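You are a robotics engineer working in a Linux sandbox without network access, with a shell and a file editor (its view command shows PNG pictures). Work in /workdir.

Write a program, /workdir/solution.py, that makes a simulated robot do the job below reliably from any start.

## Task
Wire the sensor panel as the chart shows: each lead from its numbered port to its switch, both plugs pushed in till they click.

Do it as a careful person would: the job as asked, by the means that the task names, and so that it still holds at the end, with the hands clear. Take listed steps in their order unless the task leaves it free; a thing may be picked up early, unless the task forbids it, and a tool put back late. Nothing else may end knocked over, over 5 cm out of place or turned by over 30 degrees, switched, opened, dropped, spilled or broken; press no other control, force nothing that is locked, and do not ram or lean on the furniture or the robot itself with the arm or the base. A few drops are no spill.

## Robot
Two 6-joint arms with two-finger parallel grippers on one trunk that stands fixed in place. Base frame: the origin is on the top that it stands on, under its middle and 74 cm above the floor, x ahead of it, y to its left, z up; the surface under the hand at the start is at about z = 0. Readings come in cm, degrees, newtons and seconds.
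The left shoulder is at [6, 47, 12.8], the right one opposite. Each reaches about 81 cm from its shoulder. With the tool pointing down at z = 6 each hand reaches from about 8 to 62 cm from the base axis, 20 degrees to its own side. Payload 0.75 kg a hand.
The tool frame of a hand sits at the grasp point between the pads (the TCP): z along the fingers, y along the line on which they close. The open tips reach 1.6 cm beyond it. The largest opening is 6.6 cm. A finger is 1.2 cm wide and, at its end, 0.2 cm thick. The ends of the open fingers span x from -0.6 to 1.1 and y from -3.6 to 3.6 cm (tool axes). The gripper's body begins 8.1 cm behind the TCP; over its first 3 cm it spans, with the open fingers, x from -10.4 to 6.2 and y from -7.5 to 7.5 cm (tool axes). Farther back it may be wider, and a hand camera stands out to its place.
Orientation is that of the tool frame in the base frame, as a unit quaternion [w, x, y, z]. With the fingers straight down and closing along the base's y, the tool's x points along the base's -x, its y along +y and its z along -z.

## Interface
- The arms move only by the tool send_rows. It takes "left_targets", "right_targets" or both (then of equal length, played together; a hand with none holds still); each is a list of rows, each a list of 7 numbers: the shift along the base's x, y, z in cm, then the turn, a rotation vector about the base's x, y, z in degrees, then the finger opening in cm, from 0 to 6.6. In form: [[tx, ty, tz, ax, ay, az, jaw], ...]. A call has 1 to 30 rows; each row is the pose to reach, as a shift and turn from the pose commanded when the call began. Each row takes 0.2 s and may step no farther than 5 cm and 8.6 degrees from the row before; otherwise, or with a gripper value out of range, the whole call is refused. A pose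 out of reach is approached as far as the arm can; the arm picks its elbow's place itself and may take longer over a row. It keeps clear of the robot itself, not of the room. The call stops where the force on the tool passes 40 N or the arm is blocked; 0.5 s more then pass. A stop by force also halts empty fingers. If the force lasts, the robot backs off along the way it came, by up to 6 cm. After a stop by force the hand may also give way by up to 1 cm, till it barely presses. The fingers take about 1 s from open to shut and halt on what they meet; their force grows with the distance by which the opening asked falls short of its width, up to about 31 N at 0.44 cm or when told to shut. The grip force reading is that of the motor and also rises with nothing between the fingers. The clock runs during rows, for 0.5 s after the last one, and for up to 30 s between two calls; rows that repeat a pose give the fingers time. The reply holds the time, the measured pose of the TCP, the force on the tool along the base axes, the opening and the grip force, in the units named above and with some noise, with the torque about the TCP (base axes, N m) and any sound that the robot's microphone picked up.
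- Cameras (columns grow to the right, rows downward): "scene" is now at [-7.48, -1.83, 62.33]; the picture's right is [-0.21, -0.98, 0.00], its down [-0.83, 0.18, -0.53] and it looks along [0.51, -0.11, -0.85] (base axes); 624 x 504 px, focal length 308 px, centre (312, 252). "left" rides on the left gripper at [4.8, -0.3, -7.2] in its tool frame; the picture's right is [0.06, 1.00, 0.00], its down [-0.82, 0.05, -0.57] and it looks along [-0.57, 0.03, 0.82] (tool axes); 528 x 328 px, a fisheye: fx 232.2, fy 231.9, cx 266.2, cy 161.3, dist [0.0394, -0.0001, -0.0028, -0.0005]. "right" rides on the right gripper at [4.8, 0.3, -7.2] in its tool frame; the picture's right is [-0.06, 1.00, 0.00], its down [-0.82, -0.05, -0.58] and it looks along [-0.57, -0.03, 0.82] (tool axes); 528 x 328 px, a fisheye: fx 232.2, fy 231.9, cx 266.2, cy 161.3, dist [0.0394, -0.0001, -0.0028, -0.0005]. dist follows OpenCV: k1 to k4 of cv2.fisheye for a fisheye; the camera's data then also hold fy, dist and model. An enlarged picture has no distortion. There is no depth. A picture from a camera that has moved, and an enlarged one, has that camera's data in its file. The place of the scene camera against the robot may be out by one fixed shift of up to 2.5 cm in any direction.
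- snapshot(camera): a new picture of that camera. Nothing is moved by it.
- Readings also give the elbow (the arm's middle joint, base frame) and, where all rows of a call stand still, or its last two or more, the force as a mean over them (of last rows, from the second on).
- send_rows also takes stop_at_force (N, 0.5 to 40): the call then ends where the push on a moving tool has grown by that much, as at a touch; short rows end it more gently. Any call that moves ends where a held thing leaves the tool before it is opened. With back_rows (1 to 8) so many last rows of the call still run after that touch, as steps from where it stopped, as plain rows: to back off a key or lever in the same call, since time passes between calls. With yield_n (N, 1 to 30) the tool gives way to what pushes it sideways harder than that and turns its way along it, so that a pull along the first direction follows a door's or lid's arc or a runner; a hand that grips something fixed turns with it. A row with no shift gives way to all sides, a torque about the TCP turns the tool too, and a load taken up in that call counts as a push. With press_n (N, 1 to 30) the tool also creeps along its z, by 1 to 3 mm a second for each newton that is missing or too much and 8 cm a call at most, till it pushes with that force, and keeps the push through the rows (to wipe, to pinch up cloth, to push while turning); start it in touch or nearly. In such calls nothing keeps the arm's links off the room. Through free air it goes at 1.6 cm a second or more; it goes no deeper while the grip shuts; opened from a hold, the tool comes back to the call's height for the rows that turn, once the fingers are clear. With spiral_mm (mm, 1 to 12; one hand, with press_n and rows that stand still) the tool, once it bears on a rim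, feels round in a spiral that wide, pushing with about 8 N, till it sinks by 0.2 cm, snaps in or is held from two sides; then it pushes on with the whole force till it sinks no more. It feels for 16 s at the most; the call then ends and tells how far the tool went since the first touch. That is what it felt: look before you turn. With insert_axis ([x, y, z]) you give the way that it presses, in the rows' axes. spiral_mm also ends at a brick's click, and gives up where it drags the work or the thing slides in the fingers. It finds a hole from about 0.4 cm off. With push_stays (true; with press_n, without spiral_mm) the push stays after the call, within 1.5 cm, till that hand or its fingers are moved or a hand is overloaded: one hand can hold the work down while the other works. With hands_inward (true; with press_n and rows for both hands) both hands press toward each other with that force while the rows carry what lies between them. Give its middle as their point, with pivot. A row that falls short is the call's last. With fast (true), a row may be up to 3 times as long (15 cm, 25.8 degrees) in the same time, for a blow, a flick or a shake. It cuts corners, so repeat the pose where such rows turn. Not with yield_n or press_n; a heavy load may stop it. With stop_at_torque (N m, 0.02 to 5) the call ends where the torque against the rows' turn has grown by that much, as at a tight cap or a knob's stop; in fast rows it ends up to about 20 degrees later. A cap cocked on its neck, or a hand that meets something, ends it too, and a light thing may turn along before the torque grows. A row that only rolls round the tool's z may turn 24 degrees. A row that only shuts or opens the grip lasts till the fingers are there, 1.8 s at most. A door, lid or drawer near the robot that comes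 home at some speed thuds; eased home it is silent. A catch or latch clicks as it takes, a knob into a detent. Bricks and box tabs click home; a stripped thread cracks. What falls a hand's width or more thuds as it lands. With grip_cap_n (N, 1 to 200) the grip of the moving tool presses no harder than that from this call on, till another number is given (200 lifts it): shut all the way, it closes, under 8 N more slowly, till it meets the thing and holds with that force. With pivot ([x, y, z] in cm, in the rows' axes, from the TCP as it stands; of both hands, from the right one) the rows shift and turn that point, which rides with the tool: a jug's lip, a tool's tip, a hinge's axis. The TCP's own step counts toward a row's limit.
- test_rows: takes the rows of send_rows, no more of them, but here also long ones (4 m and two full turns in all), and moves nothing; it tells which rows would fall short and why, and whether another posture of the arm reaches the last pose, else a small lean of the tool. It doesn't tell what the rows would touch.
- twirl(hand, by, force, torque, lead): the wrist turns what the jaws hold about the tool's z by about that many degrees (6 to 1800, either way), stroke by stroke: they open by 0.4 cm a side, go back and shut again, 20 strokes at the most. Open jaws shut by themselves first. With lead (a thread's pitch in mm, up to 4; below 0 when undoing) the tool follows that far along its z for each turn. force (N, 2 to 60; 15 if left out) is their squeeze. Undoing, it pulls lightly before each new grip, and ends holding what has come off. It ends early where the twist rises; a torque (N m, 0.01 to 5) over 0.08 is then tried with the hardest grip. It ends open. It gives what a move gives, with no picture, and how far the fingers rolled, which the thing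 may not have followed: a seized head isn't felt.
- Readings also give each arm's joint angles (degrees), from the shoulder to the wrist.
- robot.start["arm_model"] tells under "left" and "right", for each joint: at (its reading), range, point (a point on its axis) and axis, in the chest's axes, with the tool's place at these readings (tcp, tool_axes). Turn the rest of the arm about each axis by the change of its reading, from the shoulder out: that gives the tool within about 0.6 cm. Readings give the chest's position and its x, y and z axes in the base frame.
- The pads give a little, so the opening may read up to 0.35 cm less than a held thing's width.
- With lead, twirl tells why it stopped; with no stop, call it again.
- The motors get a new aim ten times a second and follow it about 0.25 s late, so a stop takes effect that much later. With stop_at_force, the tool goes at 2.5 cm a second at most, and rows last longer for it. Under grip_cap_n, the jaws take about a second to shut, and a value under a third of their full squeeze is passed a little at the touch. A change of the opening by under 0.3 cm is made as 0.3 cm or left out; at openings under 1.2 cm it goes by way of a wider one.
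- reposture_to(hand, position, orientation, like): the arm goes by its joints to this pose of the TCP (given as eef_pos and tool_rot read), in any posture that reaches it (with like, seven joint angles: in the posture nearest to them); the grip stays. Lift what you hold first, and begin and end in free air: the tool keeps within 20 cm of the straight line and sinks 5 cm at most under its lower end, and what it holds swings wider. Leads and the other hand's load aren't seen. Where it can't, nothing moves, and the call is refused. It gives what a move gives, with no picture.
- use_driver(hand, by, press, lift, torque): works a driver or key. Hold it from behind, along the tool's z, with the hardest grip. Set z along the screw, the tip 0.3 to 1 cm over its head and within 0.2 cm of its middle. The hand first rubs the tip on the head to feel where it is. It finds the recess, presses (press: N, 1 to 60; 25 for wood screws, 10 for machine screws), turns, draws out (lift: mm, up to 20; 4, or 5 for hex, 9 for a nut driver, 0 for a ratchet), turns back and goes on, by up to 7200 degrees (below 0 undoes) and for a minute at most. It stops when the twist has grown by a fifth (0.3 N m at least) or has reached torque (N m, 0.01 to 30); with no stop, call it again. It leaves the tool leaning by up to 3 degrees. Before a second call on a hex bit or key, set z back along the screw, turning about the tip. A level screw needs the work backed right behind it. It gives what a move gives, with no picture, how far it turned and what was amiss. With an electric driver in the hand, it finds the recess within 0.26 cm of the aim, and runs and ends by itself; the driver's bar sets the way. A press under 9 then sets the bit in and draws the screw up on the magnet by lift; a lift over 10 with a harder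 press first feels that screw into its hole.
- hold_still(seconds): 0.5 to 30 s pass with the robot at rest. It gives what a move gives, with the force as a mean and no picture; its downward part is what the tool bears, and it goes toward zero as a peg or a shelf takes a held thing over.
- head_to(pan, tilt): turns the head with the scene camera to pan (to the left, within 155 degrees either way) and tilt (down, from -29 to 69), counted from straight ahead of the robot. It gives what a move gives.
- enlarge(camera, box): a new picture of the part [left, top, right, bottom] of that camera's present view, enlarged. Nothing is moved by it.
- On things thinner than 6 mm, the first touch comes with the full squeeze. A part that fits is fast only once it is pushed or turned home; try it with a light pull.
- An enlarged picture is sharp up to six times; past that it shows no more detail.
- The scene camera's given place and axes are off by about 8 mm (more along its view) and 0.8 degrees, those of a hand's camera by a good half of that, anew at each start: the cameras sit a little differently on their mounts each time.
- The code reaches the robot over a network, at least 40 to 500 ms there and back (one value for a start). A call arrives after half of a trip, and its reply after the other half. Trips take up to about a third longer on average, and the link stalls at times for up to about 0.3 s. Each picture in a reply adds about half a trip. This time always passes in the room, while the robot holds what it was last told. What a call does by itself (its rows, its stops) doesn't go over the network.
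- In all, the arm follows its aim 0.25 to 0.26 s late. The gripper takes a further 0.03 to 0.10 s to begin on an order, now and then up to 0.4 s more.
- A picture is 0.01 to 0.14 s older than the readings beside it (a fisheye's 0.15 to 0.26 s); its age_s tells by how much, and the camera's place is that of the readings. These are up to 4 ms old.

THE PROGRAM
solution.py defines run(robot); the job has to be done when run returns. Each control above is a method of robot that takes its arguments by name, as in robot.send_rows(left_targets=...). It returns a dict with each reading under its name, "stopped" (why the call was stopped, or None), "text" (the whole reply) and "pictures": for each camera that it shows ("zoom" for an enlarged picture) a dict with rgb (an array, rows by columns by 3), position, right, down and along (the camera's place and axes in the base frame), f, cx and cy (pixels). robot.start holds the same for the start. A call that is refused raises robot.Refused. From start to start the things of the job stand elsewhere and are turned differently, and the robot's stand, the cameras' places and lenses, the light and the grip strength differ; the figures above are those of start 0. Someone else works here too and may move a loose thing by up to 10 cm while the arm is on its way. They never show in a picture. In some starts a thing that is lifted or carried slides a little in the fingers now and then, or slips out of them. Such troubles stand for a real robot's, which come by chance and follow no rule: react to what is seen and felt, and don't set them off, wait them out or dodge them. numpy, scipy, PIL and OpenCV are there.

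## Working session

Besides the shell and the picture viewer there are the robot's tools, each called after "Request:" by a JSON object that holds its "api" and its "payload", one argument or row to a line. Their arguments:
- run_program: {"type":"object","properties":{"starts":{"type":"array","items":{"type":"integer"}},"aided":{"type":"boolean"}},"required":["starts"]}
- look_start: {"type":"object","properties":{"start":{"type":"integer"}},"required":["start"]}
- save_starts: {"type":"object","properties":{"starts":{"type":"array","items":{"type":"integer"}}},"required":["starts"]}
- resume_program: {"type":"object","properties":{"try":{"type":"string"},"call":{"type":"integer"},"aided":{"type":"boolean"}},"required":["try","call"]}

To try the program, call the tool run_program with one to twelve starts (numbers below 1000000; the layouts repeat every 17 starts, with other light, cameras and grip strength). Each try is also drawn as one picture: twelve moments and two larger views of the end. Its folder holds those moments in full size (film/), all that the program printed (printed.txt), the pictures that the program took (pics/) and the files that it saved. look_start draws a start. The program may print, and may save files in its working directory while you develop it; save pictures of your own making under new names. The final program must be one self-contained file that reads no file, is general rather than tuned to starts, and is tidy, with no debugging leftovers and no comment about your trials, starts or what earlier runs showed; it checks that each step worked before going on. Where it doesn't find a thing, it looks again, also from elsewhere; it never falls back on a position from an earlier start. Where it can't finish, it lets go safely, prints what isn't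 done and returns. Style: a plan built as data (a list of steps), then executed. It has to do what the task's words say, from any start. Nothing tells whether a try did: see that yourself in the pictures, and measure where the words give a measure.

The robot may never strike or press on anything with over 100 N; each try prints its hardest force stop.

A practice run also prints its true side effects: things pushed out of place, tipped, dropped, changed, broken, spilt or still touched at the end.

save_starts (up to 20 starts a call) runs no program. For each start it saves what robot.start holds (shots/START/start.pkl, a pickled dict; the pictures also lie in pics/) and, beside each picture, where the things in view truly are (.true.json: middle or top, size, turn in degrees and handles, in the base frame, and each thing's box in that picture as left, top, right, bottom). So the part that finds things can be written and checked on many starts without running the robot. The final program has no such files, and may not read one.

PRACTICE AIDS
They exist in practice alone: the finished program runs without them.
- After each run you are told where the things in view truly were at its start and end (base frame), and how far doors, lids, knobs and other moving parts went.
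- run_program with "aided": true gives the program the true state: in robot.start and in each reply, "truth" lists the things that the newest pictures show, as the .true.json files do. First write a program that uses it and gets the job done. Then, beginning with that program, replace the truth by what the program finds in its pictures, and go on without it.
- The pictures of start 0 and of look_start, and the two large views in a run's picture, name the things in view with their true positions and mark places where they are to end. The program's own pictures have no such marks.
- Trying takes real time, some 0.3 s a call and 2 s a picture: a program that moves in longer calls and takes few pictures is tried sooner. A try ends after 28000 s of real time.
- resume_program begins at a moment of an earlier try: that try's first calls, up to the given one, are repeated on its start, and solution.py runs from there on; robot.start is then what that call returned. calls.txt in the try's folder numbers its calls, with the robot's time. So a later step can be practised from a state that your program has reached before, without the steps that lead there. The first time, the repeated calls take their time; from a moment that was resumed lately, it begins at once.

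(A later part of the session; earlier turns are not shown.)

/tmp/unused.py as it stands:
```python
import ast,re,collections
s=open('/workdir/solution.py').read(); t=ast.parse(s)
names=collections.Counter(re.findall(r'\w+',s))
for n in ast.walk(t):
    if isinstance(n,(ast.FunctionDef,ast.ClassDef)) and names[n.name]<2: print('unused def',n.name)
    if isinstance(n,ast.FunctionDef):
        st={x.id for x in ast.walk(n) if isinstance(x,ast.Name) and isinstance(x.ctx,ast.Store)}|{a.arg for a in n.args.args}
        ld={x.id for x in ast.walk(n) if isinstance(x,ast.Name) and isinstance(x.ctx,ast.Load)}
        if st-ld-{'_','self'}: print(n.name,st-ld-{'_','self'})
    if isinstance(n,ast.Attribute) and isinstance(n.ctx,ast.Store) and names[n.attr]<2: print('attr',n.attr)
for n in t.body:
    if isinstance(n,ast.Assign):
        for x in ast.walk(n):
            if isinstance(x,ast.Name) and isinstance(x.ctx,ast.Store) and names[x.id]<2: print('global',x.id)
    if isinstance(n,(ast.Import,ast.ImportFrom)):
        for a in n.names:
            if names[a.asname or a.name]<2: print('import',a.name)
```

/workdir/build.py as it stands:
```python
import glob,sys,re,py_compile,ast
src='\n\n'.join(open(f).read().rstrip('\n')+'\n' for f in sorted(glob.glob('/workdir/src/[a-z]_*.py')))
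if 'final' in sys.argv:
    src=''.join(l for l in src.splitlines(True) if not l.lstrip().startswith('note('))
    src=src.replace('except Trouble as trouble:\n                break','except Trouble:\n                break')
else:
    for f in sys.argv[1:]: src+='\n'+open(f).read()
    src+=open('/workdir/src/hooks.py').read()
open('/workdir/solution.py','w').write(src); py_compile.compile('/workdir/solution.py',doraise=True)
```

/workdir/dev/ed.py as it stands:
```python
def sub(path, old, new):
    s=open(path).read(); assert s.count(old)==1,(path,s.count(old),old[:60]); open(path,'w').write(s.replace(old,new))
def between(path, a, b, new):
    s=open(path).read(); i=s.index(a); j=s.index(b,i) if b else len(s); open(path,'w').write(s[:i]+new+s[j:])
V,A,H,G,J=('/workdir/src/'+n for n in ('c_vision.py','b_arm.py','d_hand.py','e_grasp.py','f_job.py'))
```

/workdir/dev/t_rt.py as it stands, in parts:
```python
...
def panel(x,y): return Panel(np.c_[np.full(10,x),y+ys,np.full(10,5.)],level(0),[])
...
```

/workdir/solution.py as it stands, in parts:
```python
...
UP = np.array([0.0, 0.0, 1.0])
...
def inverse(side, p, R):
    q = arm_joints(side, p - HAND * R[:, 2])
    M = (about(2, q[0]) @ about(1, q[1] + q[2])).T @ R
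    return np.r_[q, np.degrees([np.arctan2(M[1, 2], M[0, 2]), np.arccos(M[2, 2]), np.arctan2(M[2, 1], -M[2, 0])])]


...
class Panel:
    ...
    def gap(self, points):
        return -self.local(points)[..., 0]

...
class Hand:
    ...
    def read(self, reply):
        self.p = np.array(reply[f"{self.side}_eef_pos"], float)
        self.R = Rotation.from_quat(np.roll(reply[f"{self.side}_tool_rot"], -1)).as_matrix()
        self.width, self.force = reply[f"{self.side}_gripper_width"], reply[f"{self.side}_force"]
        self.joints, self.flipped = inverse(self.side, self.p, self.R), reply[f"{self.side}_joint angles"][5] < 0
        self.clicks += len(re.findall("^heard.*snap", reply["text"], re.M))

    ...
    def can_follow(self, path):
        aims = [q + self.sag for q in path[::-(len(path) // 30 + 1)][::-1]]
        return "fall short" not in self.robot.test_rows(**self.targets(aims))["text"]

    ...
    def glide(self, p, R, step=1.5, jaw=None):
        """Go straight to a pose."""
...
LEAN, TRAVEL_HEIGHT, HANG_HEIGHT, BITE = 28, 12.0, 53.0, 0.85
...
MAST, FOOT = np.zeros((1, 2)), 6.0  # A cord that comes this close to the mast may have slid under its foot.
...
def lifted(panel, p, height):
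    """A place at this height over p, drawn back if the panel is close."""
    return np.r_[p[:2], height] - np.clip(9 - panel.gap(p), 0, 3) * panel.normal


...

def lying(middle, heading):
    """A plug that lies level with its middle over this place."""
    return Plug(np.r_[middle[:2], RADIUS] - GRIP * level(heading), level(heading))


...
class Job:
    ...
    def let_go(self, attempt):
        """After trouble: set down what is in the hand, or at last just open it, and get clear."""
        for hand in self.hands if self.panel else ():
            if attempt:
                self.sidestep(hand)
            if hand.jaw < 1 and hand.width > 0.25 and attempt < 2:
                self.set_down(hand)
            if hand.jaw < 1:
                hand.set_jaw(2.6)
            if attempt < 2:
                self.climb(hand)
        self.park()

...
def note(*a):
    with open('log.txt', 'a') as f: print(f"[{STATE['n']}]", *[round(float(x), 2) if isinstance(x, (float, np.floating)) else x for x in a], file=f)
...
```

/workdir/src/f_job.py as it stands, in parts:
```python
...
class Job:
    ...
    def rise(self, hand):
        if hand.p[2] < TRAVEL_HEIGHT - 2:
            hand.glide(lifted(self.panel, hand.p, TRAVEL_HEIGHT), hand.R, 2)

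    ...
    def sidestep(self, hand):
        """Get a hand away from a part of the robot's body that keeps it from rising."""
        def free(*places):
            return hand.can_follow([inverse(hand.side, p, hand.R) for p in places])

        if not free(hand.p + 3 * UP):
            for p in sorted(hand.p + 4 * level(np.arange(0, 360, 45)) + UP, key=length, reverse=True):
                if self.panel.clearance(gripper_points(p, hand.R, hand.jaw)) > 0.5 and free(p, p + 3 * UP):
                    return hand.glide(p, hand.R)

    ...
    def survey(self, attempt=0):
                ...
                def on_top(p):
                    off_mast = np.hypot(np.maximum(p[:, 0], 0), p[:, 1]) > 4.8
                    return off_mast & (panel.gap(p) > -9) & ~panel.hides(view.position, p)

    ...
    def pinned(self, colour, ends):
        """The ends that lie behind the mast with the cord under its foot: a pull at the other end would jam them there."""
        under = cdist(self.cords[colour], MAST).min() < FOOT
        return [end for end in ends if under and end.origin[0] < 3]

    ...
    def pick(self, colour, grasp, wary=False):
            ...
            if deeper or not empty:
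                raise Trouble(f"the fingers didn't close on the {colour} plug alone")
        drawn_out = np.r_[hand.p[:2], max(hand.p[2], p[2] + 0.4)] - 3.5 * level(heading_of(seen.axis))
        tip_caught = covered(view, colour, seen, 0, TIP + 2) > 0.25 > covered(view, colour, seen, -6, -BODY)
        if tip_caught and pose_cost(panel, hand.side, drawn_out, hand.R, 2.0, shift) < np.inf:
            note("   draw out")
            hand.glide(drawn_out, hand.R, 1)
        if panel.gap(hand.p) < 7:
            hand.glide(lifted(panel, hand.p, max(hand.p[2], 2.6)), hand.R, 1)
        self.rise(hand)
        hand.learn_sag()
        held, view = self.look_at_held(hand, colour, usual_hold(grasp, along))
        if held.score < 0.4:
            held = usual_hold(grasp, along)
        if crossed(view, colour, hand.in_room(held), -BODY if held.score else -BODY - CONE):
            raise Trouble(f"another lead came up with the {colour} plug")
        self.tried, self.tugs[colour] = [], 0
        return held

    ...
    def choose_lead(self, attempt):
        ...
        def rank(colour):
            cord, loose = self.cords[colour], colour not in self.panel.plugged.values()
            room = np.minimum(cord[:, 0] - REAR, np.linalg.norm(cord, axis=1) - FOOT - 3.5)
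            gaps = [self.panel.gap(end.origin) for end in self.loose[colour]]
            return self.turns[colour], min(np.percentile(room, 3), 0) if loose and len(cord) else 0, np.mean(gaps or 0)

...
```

View /workdir/v/a.png

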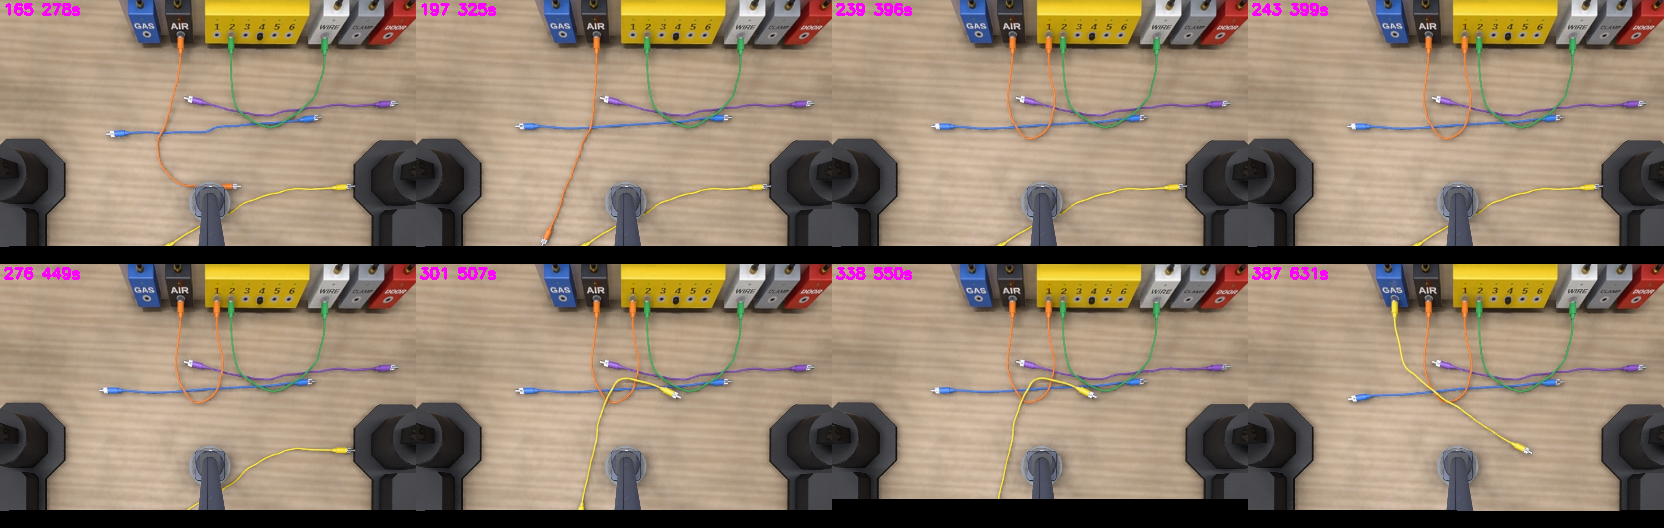

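```bash
cd /workdir && cat > /tmp/e3.py <<'EOF'
exec(open('dev/ed.py').read())
sub(J,'''np.linalg.norm(cord, axis=1) - FOOT - 3.5)''','''from_mast(cord) - 2 * FOOT)''')
sub(J,'''        under = cdist(self.cords[colour], MAST).min() < FOOT
''','''        under = from_mast(self.cords[colour]).min() < FOOT
''')
sub(J,'''                    off_mast = np.hypot(np.maximum(p[:, 0], 0), p[:, 1]) > 4.8
                    return off_mast & (panel.gap(p) > -9)''','''                    return (from_mast(p) > 4.8) & (panel.gap(p) > -9)''')
sub(G,'''def lying(middle, heading):''','''def from_mast(points):
    """How far points on the top lie from the mast, which leans back over all that is right behind it."""
    return np.hypot(np.maximum(points[:, 0], 0), points[:, 1])


def lying(middle, heading):''')
sub(J,'''        def free(*places):
            return hand.can_follow([inverse(hand.side, p, hand.R) for p in places])

        if not free(hand.p + 3 * UP):
''','''        def free(p):
            return hand.can_follow([inverse(hand.side, p + height * UP, hand.R) for height in (1, 3, 5, 7)])

        if hand.p[2] < TRAVEL_HEIGHT + 4 and not free(hand.p):
''')
sub(J,'''> 0.5 and free(p, p + 3 * UP):''','''> 0.5 and free(p - UP):''')
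sub(J,'''            hand.glide(lifted(panel, hand.p, max(hand.p[2], 2.6)), hand.R, 1)
        self.rise(hand)
''','''            hand.glide(lifted(panel, hand.p, max(hand.p[2], 2.6)), hand.R, 1)
        elif hand.p[0] < 3:
            self.sidestep(hand)
        self.rise(hand)
''')
EOF
python3 /tmp/e3.py && grep -n -A11 "def sidestep" src/f_job.py && python3 dev/t3006.py 2>&1 | head -40 | grep -v "   t "; python3 build.py final && python3 /tmp/unused.py; awk '{ if (length($0)>126) print NR": "length($0) }' solution.py; grep -c "note(" solution.py; diff final_v3.py solution.py | grep -c '^[<>]'
```

```text
59:    def sidestep(self, hand):
60-        """Get a hand away from a part of the robot's body that keeps it from rising."""
61-        def free(p):
62-            return hand.can_follow([inverse(hand.side, p + height * UP, hand.R) for height in (1, 3, 5, 7)])
63-
64-        if hand.p[2] < TRAVEL_HEIGHT + 4 and not free(hand.p):
65-            for p in sorted(hand.p + 4 * level(np.arange(0, 360, 45)) + UP, key=length, reverse=True):
66-                if self.panel.clearance(gripper_points(p, hand.R, hand.jaw)) > 0.5 and free(p - UP):
67-                    return hand.glide(p, hand.R)
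68-
69-    def park(self):
70-        """Both hands open and out at the sides, where they hide nothing."""
31 0 {'o': [0.0, 0.0, 14.9], 'g': [0.0, 0.0, 4.7], 'y': [0.0, -5.6, 26.2], 'p': [0.0, 0.0, 5.1], 'b': [0.0, 0.0, 18.7]}
   pick left [ 5.24 13.81  0.7 ] 20 22 0 3.5
31 7.5 {'o': [0.0, 0.0, 14.9], 'g': [0.0, 0.0, 4.7], 'y': [0.0, -5.6, 26.2], 'p': [0.0, 0.0, 5.1], 'b': [0.0, 0.0, 18.7]}
   tug right [  9.3  -19.05   0.7 ] 1.2 to [ 13.05 -14.74   2.74]
414 0 {'y': [0.0, -8.7, 33.3], 'b': [0.0, 0.0, 18.2]}
   pick left [-6.67 10.11  0.7 ] -20 22 -15 14.0
414 7.5 {'y': [0.0, -8.7, 33.3], 'b': [0.0, 0.0, 18.2]}
   !! the yellow lead can't be taken where it lies
460 0 {'y': [0.0, -10.3, 32.0], 'b': [0.0, 0.0, 18.2]}
   pick left [-8.25 13.87  0.7 ] 0 22 0 11.3
460 7.5 {'y': [0.0, -10.3, 32.0], 'b': [0.0, 0.0, 18.2]}
   !! the yellow lead can't be taken where it lies
490 0 {'y': [0.0, -6.4, 32.5], 'b': [0.0, 0.0, 18.1]}
   pick right [-4.08 -9.06  0.7 ] -10 12 -15 15.1
490 7.5 {'y': [0.0, -6.4, 32.5], 'b': [0.0, 0.0, 18.1]}
   !! the yellow lead can't be taken where it lies
961 0 {'y': [0.0, -6.7, 34.2]}
   pick right [-4.58 -8.63  0.7 ] -10 12 -15 15.1
961 7.5 {'y': [0.0, -6.7, 34.2]}
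   !! the yellow lead can't be taken where it lies
unused def run
0
68
```

```bash
cd /workdir && cat > /tmp/e4.py <<'EOF'
exec(open('dev/ed.py').read())
sub(J,'''    def sidestep(self, hand):
        """Get a hand away from a part of the robot's body that keeps it from rising."""
        def free(p):
            return hand.can_follow([inverse(hand.side, p + height * UP, hand.R) for height in (1, 3, 5, 7)])

        if hand.p[2] < TRAVEL_HEIGHT + 4 and not free(hand.p):
''','''    def sidestep(self, hand, height):
        """Get a hand away from a part of the robot's body that keeps it from rising by this much."""
        def free(p):
            return hand.can_follow([inverse(hand.side, p + up * UP, hand.R) for up in np.linspace(0, height, 4)])

        if not free(hand.p):
''')
sub(J,'''free(p - UP):''','''free(p):''')
sub(J,'''            if attempt:
                self.sidestep(hand)''','''            if attempt:
                self.sidestep(hand, 3)''')
sub(J,'''            self.sidestep(hand)
        self.rise(hand)''','''            self.sidestep(hand, 8)
        self.rise(hand)''')
EOF
python3 /tmp/e4.py && python3 build.py final && python3 /tmp/unused.py; awk '{ if (length($0)>126) print NR": "length($0) }' solution.py; grep -c "note(" solution.py; cp solution.py final_v4.py; diff final_v3.py solution.py
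```

```text
unused def run
0
866a867
> MAST, FOOT = np.zeros((1, 2)), 6.0  # A cord that comes this close to the mast may have slid under its foot.
1034a1036,1040
> def from_mast(points):
>     """How far points on the top lie from the mast, which leans back over all that is right behind it."""
>     return np.hypot(np.maximum(points[:, 0], 0), points[:, 1])
> 
> 
1049,1054c1055,1064
< def cord_at(points, arc, place):
<     """The piece of a traced cord at a place along it, as a plug that points on along the cord; None where it is hidden."""
<     behind, here, ahead = (points[np.abs(arc - place - k) < 0.8] for k in (-1.5, 0, 1.5))
<     if any(len(part) < 2 or length(np.ptp(part, axis=0)) > 3 for part in (behind, here, ahead)):
<         return None
<     return lying(here.mean(0), heading_of(ahead.mean(0) - behind.mean(0)))
---
> def cord_pieces(points, arc):
>     """Plainly seen pieces of a traced cord with their places along it, as plugs that point on along the cord."""
>     for place in range(5, 31, 2):
>         band = np.abs(arc - place) < 2.3
>         strands = connected_components(cdist(points[band], points[band]) < 1.3)[1] if band.any() else []
>         for strand in set(strands):
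>             behind, here, ahead = (points[band][(strands == strand) & (np.abs(arc[band] - place - k) < 0.8)]
>                                    for k in (-1.5, 0, 1.5))
>             if all(len(part) > 1 and length(np.ptp(part, axis=0)) < 3 for part in (behind, here, ahead)):
>                 yield place, lying(here.mean(0), heading_of(ahead.mean(0) - behind.mean(0)))
1133,1136c1143,1146
<     def sidestep(self, hand):
<         """Get a hand away from a part of the robot's body that keeps it from rising."""
<         def free(*places):
<             return hand.can_follow([inverse(hand.side, p, hand.R) for p in places])
---
>     def sidestep(self, hand, height):
>         """Get a hand away from a part of the robot's body that keeps it from rising by this much."""
>         def free(p):
>             return hand.can_follow([inverse(hand.side, p + up * UP, hand.R) for up in np.linspace(0, height, 4)])
1138c1148
<         if not free(hand.p + 3 * UP):
---
>         if not free(hand.p):
1140c1150
<                 if self.panel.clearance(gripper_points(p, hand.R, hand.jaw)) > 0.5 and free(p, p + 3 * UP):
---
>                 if self.panel.clearance(gripper_points(p, hand.R, hand.jaw)) > 0.5 and free(p):
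1177c1187
<                 self.sidestep(hand)
---
>                 self.sidestep(hand, 3)
1279,1280c1289
<                     off_mast = np.hypot(np.maximum(p[:, 0], 0), p[:, 1]) > 4.8
<                     return off_mast & (panel.gap(p) > -9) & ~panel.hides(view.position, p)
---
>                     return (from_mast(p) > 4.8) & (panel.gap(p) > -9) & ~panel.hides(view.position, p)
1328a1338,1342
>     def pinned(self, colour, ends):
>         """The ends that lie behind the mast with the cord under its foot: a pull at the other end would jam them there."""
>         under = from_mast(self.cords[colour]).min() < FOOT
>         return [end for end in ends if under and end.origin[0] < 3]
> 
1419a1434,1435
>         elif hand.p[0] < 3:
>             self.sidestep(hand, 8)
1502a1519
>                     cost += 9 * in_the_way(MAST, end, middle, min(FOOT, length(end[:2]) - 0.5))
1506,1507c1523,1524
<     def plan_tug(self, colour, ends):
<         """The grasp of a cord and the pose to draw it to that best free one of its ends, rather the first; or None."""
---
>     def plan_tug(self, colour, ends, wanted):
>         """The grasp of a cord and the pose to draw it to that best free one of the wanted ends, rather the first; or None."""
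1515,1516c1532
<             for place in range(5, 31, 2) if stuck.origin[2] < 3 else ():
<                 piece = cord_at(cord, arc, place)
---
>             for place, piece in cord_pieces(cord, arc) if any(stuck is end for end in wanted) else ():
1519c1535
<                 for heading, hand in product((0, 180), self.hands) if piece and slack > HANGING else ():
---
>                 for heading, hand in product((0, 180), self.hands) if slack > HANGING else ():
1657c1673
<         return next(filter(self.can_reach, sorted(choices, key=cost)[:12]), None)
---
>         return next(filter(self.can_reach, sorted(choices, key=cost)), None)
1675c1691
<         """Next is a loose lead that could be brushed off the bench's rear edge, or else the one nearest to the panel."""
---
>         """Next is a loose lead that could be brushed off the bench or under the mast, else the one nearest to the panel."""
1678c1694
<             rear = np.percentile(cord[:, 0], 3) if loose and len(cord) else REAR
---
>             room = np.minimum(cord[:, 0] - REAR, from_mast(cord) - 2 * FOOT)
1680c1696
<             return self.turns[colour], min(rear, REAR), np.mean(gaps or 0)
---
>             return self.turns[colour], min(np.percentile(room, 3), 0) if loose and len(cord) else 0, np.mean(gaps or 0)
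1698,1699c1714,1717
<         behind_mast = len(sockets) == 1 and in_the_way(np.zeros((1, 2)), plug.at(GRIP), other.origin, 6.5)
<         grasp = self.choose_grasp(colour, [end for end in (plug, other) if end.score and not behind_mast], sockets)
---
>         pinned = self.pinned(colour, (plug, other)) if len(sockets) > 1 and self.tugs[colour] < 4 else []
>         wanted = pinned or (plug, other)[:len(sockets)]
>         behind_mast = len(sockets) == 1 and in_the_way(MAST, plug.at(GRIP), other.origin, 6.5)
>         grasp = self.choose_grasp(colour, [end for end in wanted if end.score and not behind_mast], sockets)
1702c1720
<         if not grasp or grasp.cost > FAIR + 5 * self.tugs[colour]:
---
>         if not grasp or grasp.cost > FAIR + 5 * self.tugs[colour] + 10 * bool(pinned):
1704c1722
<             tug = self.plan_tug(colour, (plug, other))
---
>             tug = self.plan_tug(colour, (plug, other), wanted)
```

Request:
{"api": "run_program", "payload": {
  "starts": [4000,4001,4002,4003,4004,4005,4006,4007,4008,4009,4010,4011]
}}

```text
start 4000: the program ran to its end; ended at 888 s after 581 calls; force stops 0; side effects: none; picture: runs/068_start4000/film.png
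truly, at the start (base frame, cm): orange lead middle [26.0, 15.2, 0.3]; orange plug middle [23.8, 39.6, 0.7], turned 9.0 degrees; orange plug middle [27.8, -9.2, 0.7], turned -179.0 degrees; green lead middle [36.7, 2.9, 0.4]; green plug middle [35.2, 27.0, 0.7], turned 171.0 degrees; green plug middle [38.6, -21.2, 0.7], turned -2.0 degrees; yellow lead middle [19.8, 14.9, 0.3]; yellow plug middle [17.5, 39.3, 0.7], turned 9.0 degrees; yellow plug middle [21.9, -9.5, 0.7], turned -178.0 degrees; purple lead middle [33.9, -5.6, 0.3]; purple plug middle [40.1, 18.0, 0.7], turned -14.0 degrees; purple plug middle [30.8, -29.8, 0.7], turned 174.0 degrees; blue lead middle [25.1, -0.6, 0.5]; blue plug middle [27.3, 23.8, 0.8], turned -179.0 degrees; blue plug middle [23.7, -25.1, 0.7], turned 1.0 degrees; wiring chart middle [65.8, 6.0, 17.3], turned -103.0 degrees
truly, at the end (base frame, cm): orange lead middle [30.0, 18.7, 2.5]; orange plug middle [42.8, 22.0, 5.0], turned -87.0 degrees; orange plug middle [42.7, 13.6, 5.0], turned -91.0 degrees; green lead middle [31.1, -0.1, 2.1]; green plug middle [42.8, 10.1, 5.0], turned -87.0 degrees; green plug middle [42.8, -12.0, 5.0], turned 92.0 degrees; yellow lead middle [30.9, 19.0, 3.0]; yellow plug middle [42.8, 6.7, 5.1], turned 98.0 degrees; yellow plug middle [42.7, 30.0, 5.0], turned -94.0 degrees; purple lead middle [31.5, -13.7, 2.5]; purple plug middle [42.8, -0.1, 5.0], turned -89.0 degrees; purple plug middle [42.8, -27.0, 5.0], turned -88.0 degrees; blue lead middle [30.1, -11.5, 2.6]; blue plug middle [42.8, -3.5, 5.0], turned -90.0 degrees; blue plug middle [42.7, -19.5, 5.0], turned -93.0 degrees
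All leads are plugged in as the chart shows.

start 4001: the program ran to its end; ended at 800 s after 622 calls; force stops 0; side effects: none; picture: runs/068_start4001/film.png
truly, at the start (base frame, cm): orange lead middle [28.6, 17.6, 0.4]; orange plug middle [33.1, 41.7, 0.7], turned -7.0 degrees; orange plug middle [22.8, -6.2, 0.8], turned 167.0 degrees; green lead middle [34.5, 1.6, 0.3]; green plug middle [33.7, 26.1, 0.7], turned 179.0 degrees; green plug middle [35.7, -22.9, 0.7], turned 6.0 degrees; yellow lead middle [12.4, 11.5, 0.3]; yellow plug middle [14.1, 36.0, 0.7], turned -1.0 degrees; yellow plug middle [10.5, -12.9, 0.7], turned 172.0 degrees; purple lead middle [25.5, 8.2, 0.3]; purple plug middle [26.1, 32.4, 0.7], turned -1.0 degrees; purple plug middle [26.3, -16.2, 0.7], turned 174.0 degrees; blue lead middle [16.1, 3.9, 0.3]; blue plug middle [18.7, 28.3, 0.7], turned 171.0 degrees; blue plug middle [13.8, -20.5, 0.7], turned -2.0 degrees; wiring chart middle [59.7, 13.1, 17.3], turned -100.0 degrees
truly, at the end (base frame, cm): orange lead middle [25.0, 23.3, 2.6]; orange plug middle [37.8, 18.5, 5.0], turned -89.0 degrees; orange plug middle [37.8, 27.0, 5.0], turned -91.0 degrees; green lead middle [25.9, 4.5, 2.3]; green plug middle [37.8, -7.0, 5.0], turned 90.0 degrees; green plug middle [37.8, 15.1, 4.9], turned 93.0 degrees; yellow lead middle [26.0, 23.7, 2.3]; yellow plug middle [37.8, 35.0, 5.0], turned -90.0 degrees; yellow plug middle [37.8, 11.7, 5.0], turned -91.0 degrees; purple lead middle [26.6, -8.2, 2.3]; purple plug middle [37.8, 4.9, 5.0], turned -83.0 degrees; purple plug middle [37.7, -22.0, 5.0], turned -110.0 degrees; blue lead middle [25.2, -6.6, 2.6]; blue plug middle [37.8, 1.5, 5.0], turned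 -90.0 degrees; blue plug middle [37.8, -14.5, 5.0], turned -89.0 degrees
plug_in: another lead lies across the green plug
All leads are plugged in as the chart shows.

start 4002: the program ran to its end; ended at 1107 s after 808 calls; force stops 0; side effects: none; picture: runs/068_start4002/film.png
truly, at the start (base frame, cm): orange lead middle [23.4, -2.0, 0.3]; orange plug middle [23.2, 22.5, 0.7], turned 4.0 degrees; orange plug middle [23.3, -26.5, 0.7], turned 177.0 degrees; green lead middle [34.6, 5.6, 0.3]; green plug middle [34.0, 30.0, 0.7], turned 178.0 degrees; green plug middle [35.3, -18.9, 0.7], turned 5.0 degrees; yellow lead middle [12.5, -3.5, 0.3]; yellow plug middle [9.7, 20.9, 0.7], turned 10.0 degrees; yellow plug middle [15.0, -27.8, 0.7], turned -177.0 degrees; purple lead middle [37.0, -13.6, 0.3]; purple plug middle [37.3, 10.9, 0.7], turned 2.0 degrees; purple plug middle [36.3, -38.1, 0.7], turned 175.0 degrees; blue lead middle [19.7, -10.5, 0.3]; blue plug middle [18.4, 13.9, 0.7], turned -180.0 degrees; blue plug middle [21.4, -35.0, 0.7], turned 7.0 degrees; wiring chart middle [62.6, -3.0, 17.3], turned -82.0 degrees
truly, at the end (base frame, cm): orange lead middle [25.5, 10.3, 2.4]; orange plug middle [37.8, 12.0, 5.0], turned -86.0 degrees; orange plug middle [37.8, 3.5, 5.0], turned -91.0 degrees; green lead middle [27.9, -9.3, 4.1]; green plug middle [37.7, 0.2, 4.9], turned 92.0 degrees; green plug middle [37.8, -22.0, 5.0], turned 83.0 degrees; yellow lead middle [26.0, 8.3, 2.5]; yellow plug middle [37.7, 20.0, 5.0], turned -85.0 degrees; yellow plug middle [37.8, -3.3, 5.0], turned -90.0 degrees; purple lead middle [26.6, -23.7, 2.1]; purple plug middle [37.7, -10.1, 4.9], turned -86.0 degrees; purple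 plug middle [37.8, -37.0, 5.0], turned 92.0 degrees; blue lead middle [25.3, -20.9, 2.7]; blue plug middle [37.8, -13.5, 5.0], turned -89.0 degrees; blue plug middle [37.8, -29.5, 5.0], turned -90.0 degrees
plug_in: the fingers missed the purple cord
plug_in: the fingers missed the purple cord
plug_in: another lead lies across the green plug
plug_in: another lead lies across the green plug
plug_in: another lead lies across the orange plug
plug_in: the socket isn't where it was expected
All leads are plugged in as the chart shows.

start 4003: the program ran to its end; ended at 1024 s after 653 calls; force stops 0; side effects: none; picture: runs/068_start4003/film.png
truly, at the start (base frame, cm): orange lead middle [23.3, 1.2, 0.3]; orange plug middle [22.8, 25.7, 0.7], turned 4.0 degrees; orange plug middle [23.6, -23.3, 0.7], turned 177.0 degrees; green lead middle [33.7, -16.1, 0.3]; green plug middle [35.9, 8.2, 0.7], turned 174.0 degrees; green plug middle [31.8, -40.6, 0.7], turned -1.0 degrees; yellow lead middle [14.9, -7.0, 0.3]; yellow plug middle [13.8, 17.5, 0.7], turned 6.0 degrees; yellow plug middle [15.6, -31.5, 0.7], turned 179.0 degrees; purple lead middle [35.0, -4.0, 0.4]; purple plug middle [34.3, 20.3, 0.7], turned -2.0 degrees; purple plug middle [34.6, -28.2, 0.7], turned 170.0 degrees; blue lead middle [28.6, -5.4, 0.3]; blue plug middle [28.6, 19.1, 0.7], turned 177.0 degrees; blue plug middle [28.7, -29.9, 0.7], turned 4.0 degrees; wiring chart middle [62.2, -18.1, 17.3], turned -93.0 degrees
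truly, at the end (base frame, cm): orange lead middle [25.1, 3.8, 2.5]; orange plug middle [37.8, 7.0, 5.0], turned -89.0 degrees; orange plug middle [37.8, -1.5, 5.0], turned -90.0 degrees; green lead middle [25.8, -16.8, 2.7]; green plug middle [37.8, -4.9, 5.0], turned -91.0 degrees; green plug middle [37.8, -27.0, 5.0], turned 94.0 degrees; yellow lead middle [26.1, 3.9, 2.3]; yellow plug middle [37.8, 15.0, 5.0], turned -80.0 degrees; yellow plug middle [37.8, -8.3, 5.0], turned -93.0 degrees; purple lead middle [26.8, -29.7, 3.0]; purple plug middle [37.7, -15.1, 5.0], turned -87.0 degrees; purple plug middle [37.7, -42.0, 5.0], turned 92.0 degrees; blue lead middle [25.3, -27.7, 2.9]; blue plug middle [37.8, -34.5, 5.0], turned -89.0 degrees; blue plug middle [37.8, -18.5, 5.0], turned 90.0 degrees
plug_in: the fingers missed the purple cord
plug_in: the pin or the socket can't be seen well
All leads are plugged in as the chart shows.

start 4004: the program ran to its end; ended at 1416 s after 1210 calls; force stops 4, the hardest at 47 N; side effects: none; picture: runs/068_start4004/film.png
truly, at the start (base frame, cm): orange lead middle [17.3, 8.9, 0.3]; orange plug middle [14.9, 33.3, 0.7], turned 9.0 degrees; orange plug middle [19.6, -15.4, 0.7], turned -178.0 degrees; green lead middle [24.8, 6.5, 0.4]; green plug middle [21.0, 30.7, 0.7], turned -172.0 degrees; green plug middle [27.9, -17.8, 0.7], turned 11.0 degrees; yellow lead middle [10.5, 5.7, 0.3]; yellow plug middle [10.5, 30.2, 0.7], turned 3.0 degrees; yellow plug middle [10.4, -18.8, 0.7], turned 176.0 degrees; purple lead middle [25.5, -3.8, 0.3]; purple plug middle [20.5, 19.7, 0.7], turned 3.0 degrees; purple plug middle [31.5, -27.1, 0.7], turned -179.0 degrees; blue lead middle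 [17.6, -12.6, 0.3]; blue plug middle [14.2, 11.6, 0.7], turned -175.0 degrees; blue plug middle [21.2, -36.9, 0.7], turned 12.0 degrees; wiring chart middle [53.2, -0.9, 17.3], turned -94.0 degrees
truly, at the end (base frame, cm): orange lead middle [20.1, 12.8, 3.2]; orange plug middle [32.8, 17.0, 5.0], turned -86.0 degrees; orange plug middle [32.8, 8.5, 5.1], turned 86.0 degrees; green lead middle [24.4, -10.4, 3.1]; green plug middle [32.8, 5.1, 5.0], turned 91.0 degrees; green plug middle [32.8, -17.0, 5.0], turned 88.0 degrees; yellow lead middle [21.1, 13.8, 2.0]; yellow plug middle [32.8, 25.0, 5.0], turned -87.0 degrees; yellow plug middle [32.7, 1.7, 4.9], turned -93.0 degrees; purple lead middle [21.7, -17.7, 2.4]; purple plug middle [32.8, -31.9, 5.0], turned -88.0 degrees; purple plug middle [32.8, -5.1, 5.0], turned 90.0 degrees; blue lead middle [20.1, -16.7, 2.8]; blue plug middle [32.8, -8.5, 5.0], turned -89.0 degrees; blue plug middle [32.8, -24.5, 5.0], turned 91.0 degrees
plug_in: the green plug has turned in the fingers
plug_in: stopped in row 8 (left hand): the force on the tool passed its limit at 43 N (the readings are from after the stop); the commanded pose is now the measured one
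plug_in: stopped in row 5 (left hand): the force on the tool passed its limit at 47 N (the readings are from after the stop); the commanded pose is now the measured one
plug_in: stopped in row 6 (left hand): the force on the tool passed its limit at 43 N (the readings are from after the stop); the commanded pose is now the measured one
plug_in: stopped in row 5 (left hand): the force on the tool passed its limit at 46 N (the readings are from after the stop); the commanded pose is now the measured one
plug_in: the orange plug isn't where it was
The purple plug isn't home in its socket.
plug_in: stopped in row 4 (left hand): the held thing left the tool; the commanded pose is now the measured one
The purple plug isn't home in its socket.
plug_in: stopped in row 5 (right hand): the held thing left the tool; the commanded pose is now the measured one
The purple plug isn't home in its socket.
plug_in: stopped in row 3 (left hand): the held thing left the tool; the commanded pose is now the measured one
plug_in: the fingers missed the purple cord
All leads are plugged in as the chart shows.

start 4005: the program ran to its end; ended at 646 s after 482 calls; force stops 0; side effects: none; picture: runs/068_start4005/film.png
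truly, at the start (base frame, cm): orange lead middle [27.7, 6.6, 0.3]; orange plug middle [27.7, 31.1, 0.7], turned 3.0 degrees; orange plug middle [27.5, -17.9, 0.7], turned 176.0 degrees; green lead middle [41.1, -1.9, 0.3]; green plug middle [43.6, 22.5, 0.7], turned 171.0 degrees; green plug middle [38.8, -26.3, 0.7], turned -2.0 degrees; yellow lead middle [18.5, 3.4, 0.3]; yellow plug middle [17.1, 27.8, 0.7], turned 7.0 degrees; yellow plug middle [19.7, -21.1, 0.7], turned 180.0 degrees; purple lead middle [31.5, -1.1, 0.3]; purple plug middle [32.6, 23.3, 0.7], turned 1.0 degrees; purple plug middle [30.1, -25.6, 0.7], turned 174.0 degrees; blue lead middle [23.0, -10.6, 0.3]; blue plug middle [24.4, 13.9, 0.7], turned 174.0 degrees; blue plug middle [21.9, -35.1, 0.7], turned 1.0 degrees; wiring chart middle [62.6, -7.9, 17.3], turned -92.0 degrees
truly, at the end (base frame, cm): orange lead middle [30.0, 13.9, 2.5]; orange plug middle [42.8, 17.0, 5.0], turned -81.0 degrees; orange plug middle [42.8, 8.5, 5.0], turned -90.0 degrees; green lead middle [31.0, -5.7, 2.2]; green plug middle [42.8, 5.1, 4.9], turned 76.0 degrees; green plug middle [42.8, -17.0, 5.0], turned 91.0 degrees; yellow lead middle [30.8, 14.1, 2.9]; yellow plug middle [42.7, 25.1, 5.0], turned -86.0 degrees; yellow plug middle [42.8, 1.7, 5.0], turned -90.0 degrees; purple lead middle [31.5, -18.4, 2.5]; purple plug middle [42.8, -5.1, 5.0], turned -89.0 degrees; purple plug middle [42.8, -32.0, 4.9], turned -98.0 degrees; blue lead middle [30.1, -16.5, 2.7]; blue plug middle [42.8, -24.5, 5.0], turned -71.0 degrees; blue plug middle [42.8, -8.5, 5.0], turned 90.0 degrees
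All leads are plugged in as the chart shows.

start 4006: the program ran to its end; ended at 648 s after 492 calls; force stops 0; side effects: none; picture: runs/068_start4006/film.png
truly, at the start (base frame, cm): orange lead middle [30.3, 7.3, 0.6]; orange plug middle [30.9, 31.6, 0.7], turned 176.0 degrees; orange plug middle [36.0, -16.0, 0.7], turned 26.0 degrees; green lead middle [37.2, -10.1, 0.4]; green plug middle [37.4, 14.4, 0.7], turned 176.0 degrees; green plug middle [36.5, -34.6, 0.8], turned -10.0 degrees; yellow lead middle [22.3, 1.1, 0.3]; yellow plug middle [25.6, 25.3, 0.7], turned -5.0 degrees; yellow plug middle [18.7, -23.2, 0.7], turned 168.0 degrees; purple lead middle [35.5, -19.7, 0.3]; purple plug middle [32.2, 4.5, 0.7], turned 12.0 degrees; purple plug middle [39.4, -43.9, 0.7], turned -175.0 degrees; blue lead middle [26.3, -16.3, 0.3]; blue plug middle [24.0, 8.1, 0.7], turned -177.0 degrees; blue plug middle [29.3, -40.6, 0.7], turned 10.0 degrees; wiring chart middle [65.9, -9.8, 17.3], turned -86.0 degrees
truly, at the end (base frame, cm): orange lead middle [30.1, 9.1, 2.4]; orange plug middle [42.8, 12.1, 5.0], turned 87.0 degrees; orange plug middle [42.8, 3.5, 5.0], turned -92.0 degrees; green lead middle [30.8, -10.7, 2.3]; green plug middle [42.8, -22.0, 5.0], turned 89.0 degrees; green plug middle [42.8, 0.1, 5.0], turned 91.0 degrees; yellow lead middle [30.9, 9.1, 2.9]; yellow plug middle [42.8, 20.1, 5.0], turned -86.0 degrees; yellow plug middle [42.8, -3.3, 5.0], turned -91.0 degrees; purple lead middle [31.7, -23.3, 2.5]; purple plug middle [42.8, -10.1, 5.0], turned 87.0 degrees; purple plug middle [42.8, -37.0, 5.0], turned 90.0 degrees; blue lead middle [30.0, -22.0, 3.1]; blue plug middle [42.8, -13.5,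 5.0], turned -91.0 degrees; blue plug middle [42.7, -29.5, 5.0], turned -156.0 degrees
All leads are plugged in as the chart shows.

start 4007: the program ran to its end; ended at 1205 s after 678 calls; force stops 0; side effects: none; picture: runs/068_start4007/film.png
truly, at the start (base frame, cm): orange lead middle [40.1, 12.2, 0.4]; orange plug middle [39.5, 36.4, 0.7], turned -5.0 degrees; orange plug middle [42.0, -12.1, 0.7], turned 175.0 degrees; green lead middle [39.6, 3.5, 0.3]; green plug middle [42.9, 27.6, 0.7], turned 167.0 degrees; green plug middle [38.2, -20.9, 0.7], turned -3.0 degrees; yellow lead middle [18.3, -4.6, 0.3]; yellow plug middle [19.4, 19.8, 0.7], turned 1.0 degrees; yellow plug middle [17.1, -29.1, 0.7], turned 174.0 degrees; purple lead middle [31.6, 10.9, 0.3]; purple plug middle [30.5, 35.4, 0.7], turned 6.0 degrees; purple plug middle [32.6, -13.6, 0.7], turned 179.0 degrees; blue lead middle [27.3, -12.5, 0.3]; blue plug middle [25.4, 12.0, 0.7], turned -179.0 degrees; blue plug middle [29.5, -36.9, 0.7], turned 8.0 degrees; wiring chart middle [66.3, -9.1, 17.3], turned -98.0 degrees
truly, at the end (base frame, cm): orange lead middle [30.0, 13.2, 2.3]; orange plug middle [42.8, 17.0, 4.9], turned -80.0 degrees; orange plug middle [42.8, 8.5, 5.0], turned -90.0 degrees; green lead middle [30.9, -5.8, 2.3]; green plug middle [42.8, 5.1, 5.0], turned -89.0 degrees; green plug middle [42.8, -17.0, 5.0], turned 96.0 degrees; yellow lead middle [31.5, 15.0, 2.8]; yellow plug middle [42.8, 25.0, 5.0], turned -90.0 degrees; yellow plug middle [42.8, 1.7, 5.0], turned -95.0 degrees; purple lead middle [31.8, -19.1, 2.5]; purple plug middle [42.8, -5.1, 5.0], turned -89.0 degrees; purple plug middle [42.7, -32.0, 5.0], turned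 -92.0 degrees; blue lead middle [30.2, -16.5, 2.7]; blue plug middle [42.8, -8.5, 5.0], turned -89.0 degrees; blue plug middle [42.8, -24.5, 5.0], turned 98.0 degrees
plug_in: another lead lies across the purple plug
plug_in: the fingers missed the yellow cord
All leads are plugged in as the chart shows.

start 4008: the program ran to its end; ended at 821 s after 585 calls; force stops 0; side effects: none; picture: runs/068_start4008/film.png
truly, at the start (base frame, cm): orange lead middle [40.4, 13.8, 0.3]; orange plug middle [39.9, 38.4, 0.7], turned 5.0 degrees; orange plug middle [40.0, -10.6, 0.7], turned 176.0 degrees; green lead middle [39.3, 3.9, 0.4]; green plug middle [37.9, 28.1, 0.7], turned -2.0 degrees; green plug middle [42.8, -20.3, 0.7], turned -177.0 degrees; yellow lead middle [21.8, 9.6, 0.3]; yellow plug middle [22.8, 34.1, 0.7], turned 1.0 degrees; yellow plug middle [20.7, -14.9, 0.7], turned 174.0 degrees; purple lead middle [31.4, -6.0, 0.3]; purple plug middle [31.3, 18.5, 0.7], turned 3.0 degrees; purple plug middle [31.3, -30.5, 0.7], turned 176.0 degrees; blue lead middle [26.0, -4.5, 0.3]; blue plug middle [26.3, 20.0, 0.7], turned 176.0 degrees; blue plug middle [26.0, -29.0, 0.7], turned 3.0 degrees; wiring chart middle [67.9, 0.3, 17.3], turned -86.0 degrees
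truly, at the end (base frame, cm): orange lead middle [30.1, 13.9, 2.4]; orange plug middle [42.8, 17.0, 5.0], turned -88.0 degrees; orange plug middle [42.8, 8.5, 5.0], turned -91.0 degrees; green lead middle [30.8, -5.4, 2.4]; green plug middle [42.8, 5.1, 5.0], turned -88.0 degrees; green plug middle [42.8, -17.0, 4.9], turned -90.0 degrees; yellow lead middle [30.9, 13.0, 3.5]; yellow plug middle [42.7, 25.0, 5.0], turned -88.0 degrees; yellow plug middle [42.8, 1.7, 5.0], turned -89.0 degrees; purple lead middle [31.5, -18.5, 2.6]; purple plug middle [42.8, -5.1, 4.9], turned -87.0 degrees; purple plug middle [42.8, -32.0, 5.0], turned -96.0 degrees; blue lead middle [30.2, -16.1, 2.6]; blue plug middle [42.8, -8.5, 5.0], turned -90.0 degrees; blue plug middle [42.7, -24.5, 4.9], turned -101.0 degrees
plug_in: the yellow plug has moved
plug_in: the yellow plug has moved
All leads are plugged in as the chart shows.

start 4009: the program ran to its end; ended at 778 s after 616 calls; force stops 0; side effects: none; picture: runs/068_start4009/film.png
truly, at the start (base frame, cm): orange lead middle [19.8, 1.4, 0.3]; orange plug middle [19.6, 25.8, 0.7], turned 4.0 degrees; orange plug middle [19.8, -23.1, 0.7], turned 177.0 degrees; green lead middle [29.7, -13.4, 0.4]; green plug middle [27.8, 10.9, 0.7], turned 180.0 degrees; green plug middle [31.9, -37.7, 0.7], turned 6.0 degrees; yellow lead middle [8.6, -10.0, 0.3]; yellow plug middle [6.0, 14.3, 0.7], turned 9.0 degrees; yellow plug middle [11.0, -34.4, 0.7], turned -178.0 degrees; purple lead middle [29.7, 1.6, 0.3]; purple plug middle [29.9, 26.0, 0.7], turned 2.0 degrees; purple plug middle [28.9, -22.9, 0.7], turned 175.0 degrees; blue lead middle [15.8, -7.0, 0.3]; blue plug middle [15.1,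 17.5, 0.7], turned 179.0 degrees; blue plug middle [16.8, -31.5, 0.7], turned 5.0 degrees; wiring chart middle [55.9, -0.5, 17.3], turned -78.0 degrees
truly, at the end (base frame, cm): orange lead middle [20.0, 8.7, 2.8]; orange plug middle [32.8, 12.0, 5.1], turned 107.0 degrees; orange plug middle [32.8, 3.5, 5.0], turned -90.0 degrees; green lead middle [20.9, -11.9, 2.7]; green plug middle [32.8, -22.0, 5.0], turned 90.0 degrees; green plug middle [32.8, 0.1, 5.0], turned 88.0 degrees; yellow lead middle [21.1, 8.8, 2.3]; yellow plug middle [32.8, 20.0, 5.0], turned -82.0 degrees; yellow plug middle [32.8, -3.3, 5.0], turned -91.0 degrees; purple lead middle [25.3, -23.8, 4.2]; purple plug middle [32.8, -10.1, 5.0], turned 90.0 degrees; purple plug middle [32.7, -37.0, 4.9], turned 89.0 degrees; blue lead middle [20.2, -21.2, 2.6]; blue plug middle [32.8, -13.5, 5.0], turned -91.0 degrees; blue plug middle [32.8, -29.5, 5.0], turned -93.0 degrees
All leads are plugged in as the chart shows.

start 4010: the program ran to its end; ended at 850 s after 622 calls; force stops 0; side effects: none; picture: runs/068_start4010/film.png
truly, at the start (base frame, cm): orange lead middle [35.2, 10.2, 0.5]; orange plug middle [38.1, 34.2, 0.7], turned -17.0 degrees; orange plug middle [37.6, -14.1, 0.7], turned -169.0 degrees; green lead middle [43.7, 11.3, 0.3]; green plug middle [45.9, 35.6, 0.7], turned 172.0 degrees; green plug middle [41.7, -13.2, 0.7], turned -1.0 degrees; yellow lead middle [18.7, -3.0, 0.3]; yellow plug middle [20.6, 21.4, 0.7], turned -1.0 degrees; yellow plug middle [16.6, -27.4, 0.7], turned 172.0 degrees; purple lead middle [39.0, -12.2, 0.3]; purple plug middle [41.0, 12.2, 0.7], turned -2.0 degrees; purple plug middle [36.7, -36.6,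 0.7], turned 172.0 degrees; blue lead middle [35.5, -4.0, 0.3]; blue plug middle [41.3, 19.5, 0.7], turned 156.0 degrees; blue plug middle [31.7, -28.2, 0.7], turned -7.0 degrees; wiring chart middle [67.0, -1.1, 17.3], turned -82.0 degrees
truly, at the end (base frame, cm): orange lead middle [30.3, 13.2, 2.7]; orange plug middle [42.8, 17.0, 5.0], turned 90.0 degrees; orange plug middle [42.8, 8.5, 5.0], turned 90.0 degrees; green lead middle [31.1, -5.0, 2.4]; green plug middle [42.8, 5.1, 5.0], turned 89.0 degrees; green plug middle [42.8, -17.0, 5.0], turned 95.0 degrees; yellow lead middle [30.8, 14.2, 3.3]; yellow plug middle [42.8, 25.0, 5.0], turned 88.0 degrees; yellow plug middle [42.8, 1.7, 5.0], turned -91.0 degrees; purple lead middle [31.7, -18.4, 2.2]; purple plug middle [42.8, -5.1, 5.0], turned -88.0 degrees; purple plug middle [42.8, -32.0, 5.0], turned 96.0 degrees; blue lead middle [30.4, -16.9, 2.2]; blue plug middle [42.8, -8.5, 5.0], turned -86.0 degrees; blue plug middle [42.8, -24.5, 5.0], turned 108.0 degrees
All leads are plugged in as the chart shows.

start 4011: the program ran to its end; ended at 775 s after 528 calls; force stops 0; side effects: none; picture: runs/068_start4011/film.png
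truly, at the start (base frame, cm): orange lead middle [40.4, 14.5, 0.3]; orange plug middle [40.8, 39.0, 0.7], turned 2.0 degrees; orange plug middle [39.8, -10.0, 0.7], turned 175.0 degrees; green lead middle [36.5, 1.3, 0.3]; green plug middle [36.3, 25.8, 0.7], turned 177.0 degrees; green plug middle [37.0, -23.2, 0.7], turned 4.0 degrees; yellow lead middle [18.1, 15.8, 0.3]; yellow plug middle [19.8, 40.2, 0.7], turned -1.0 degrees; yellow plug middle [16.2, -8.6, 0.7], turned 172.0 degrees; purple lead middle [29.8, 6.0, 0.3]; purple plug middle [29.6, 30.5, 0.7], turned 4.0 degrees; purple plug middle [29.8, -18.5, 0.7], turned 177.0 degrees; blue lead middle [25.2, -7.3, 0.3]; blue plug middle [23.1, 17.1, 0.7], turned -178.0 degrees; blue plug middle [27.6, -31.7, 0.7], turned 9.0 degrees; wiring chart middle [66.6, -5.3, 17.3], turned -94.0 degrees
truly, at the end (base frame, cm): orange lead middle [30.0, 17.9, 2.4]; orange plug middle [42.8, 22.0, 5.0], turned 85.0 degrees; orange plug middle [42.8, 13.5, 5.0], turned -88.0 degrees; green lead middle [30.9, -0.5, 2.4]; green plug middle [42.8, 10.1, 5.0], turned 87.0 degrees; green plug middle [42.8, -12.0, 5.0], turned 93.0 degrees; yellow lead middle [30.8, 19.1, 2.9]; yellow plug middle [42.8, 6.7, 5.0], turned 89.0 degrees; yellow plug middle [42.7, 30.0, 4.9], turned -98.0 degrees; purple lead middle [31.5, -13.1, 3.0]; purple plug middle [42.8, -0.1, 4.9], turned 90.0 degrees; purple plug middle [42.7, -27.0, 5.0], turned -92.0 degrees; blue lead middle [30.3, -11.1, 2.3]; blue plug middle [42.8, -3.5, 5.0], turned -87.0 degrees; blue plug middle [42.8, -19.5, 5.0], turned -92.0 degrees
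All leads are plugged in as the chart shows.
```

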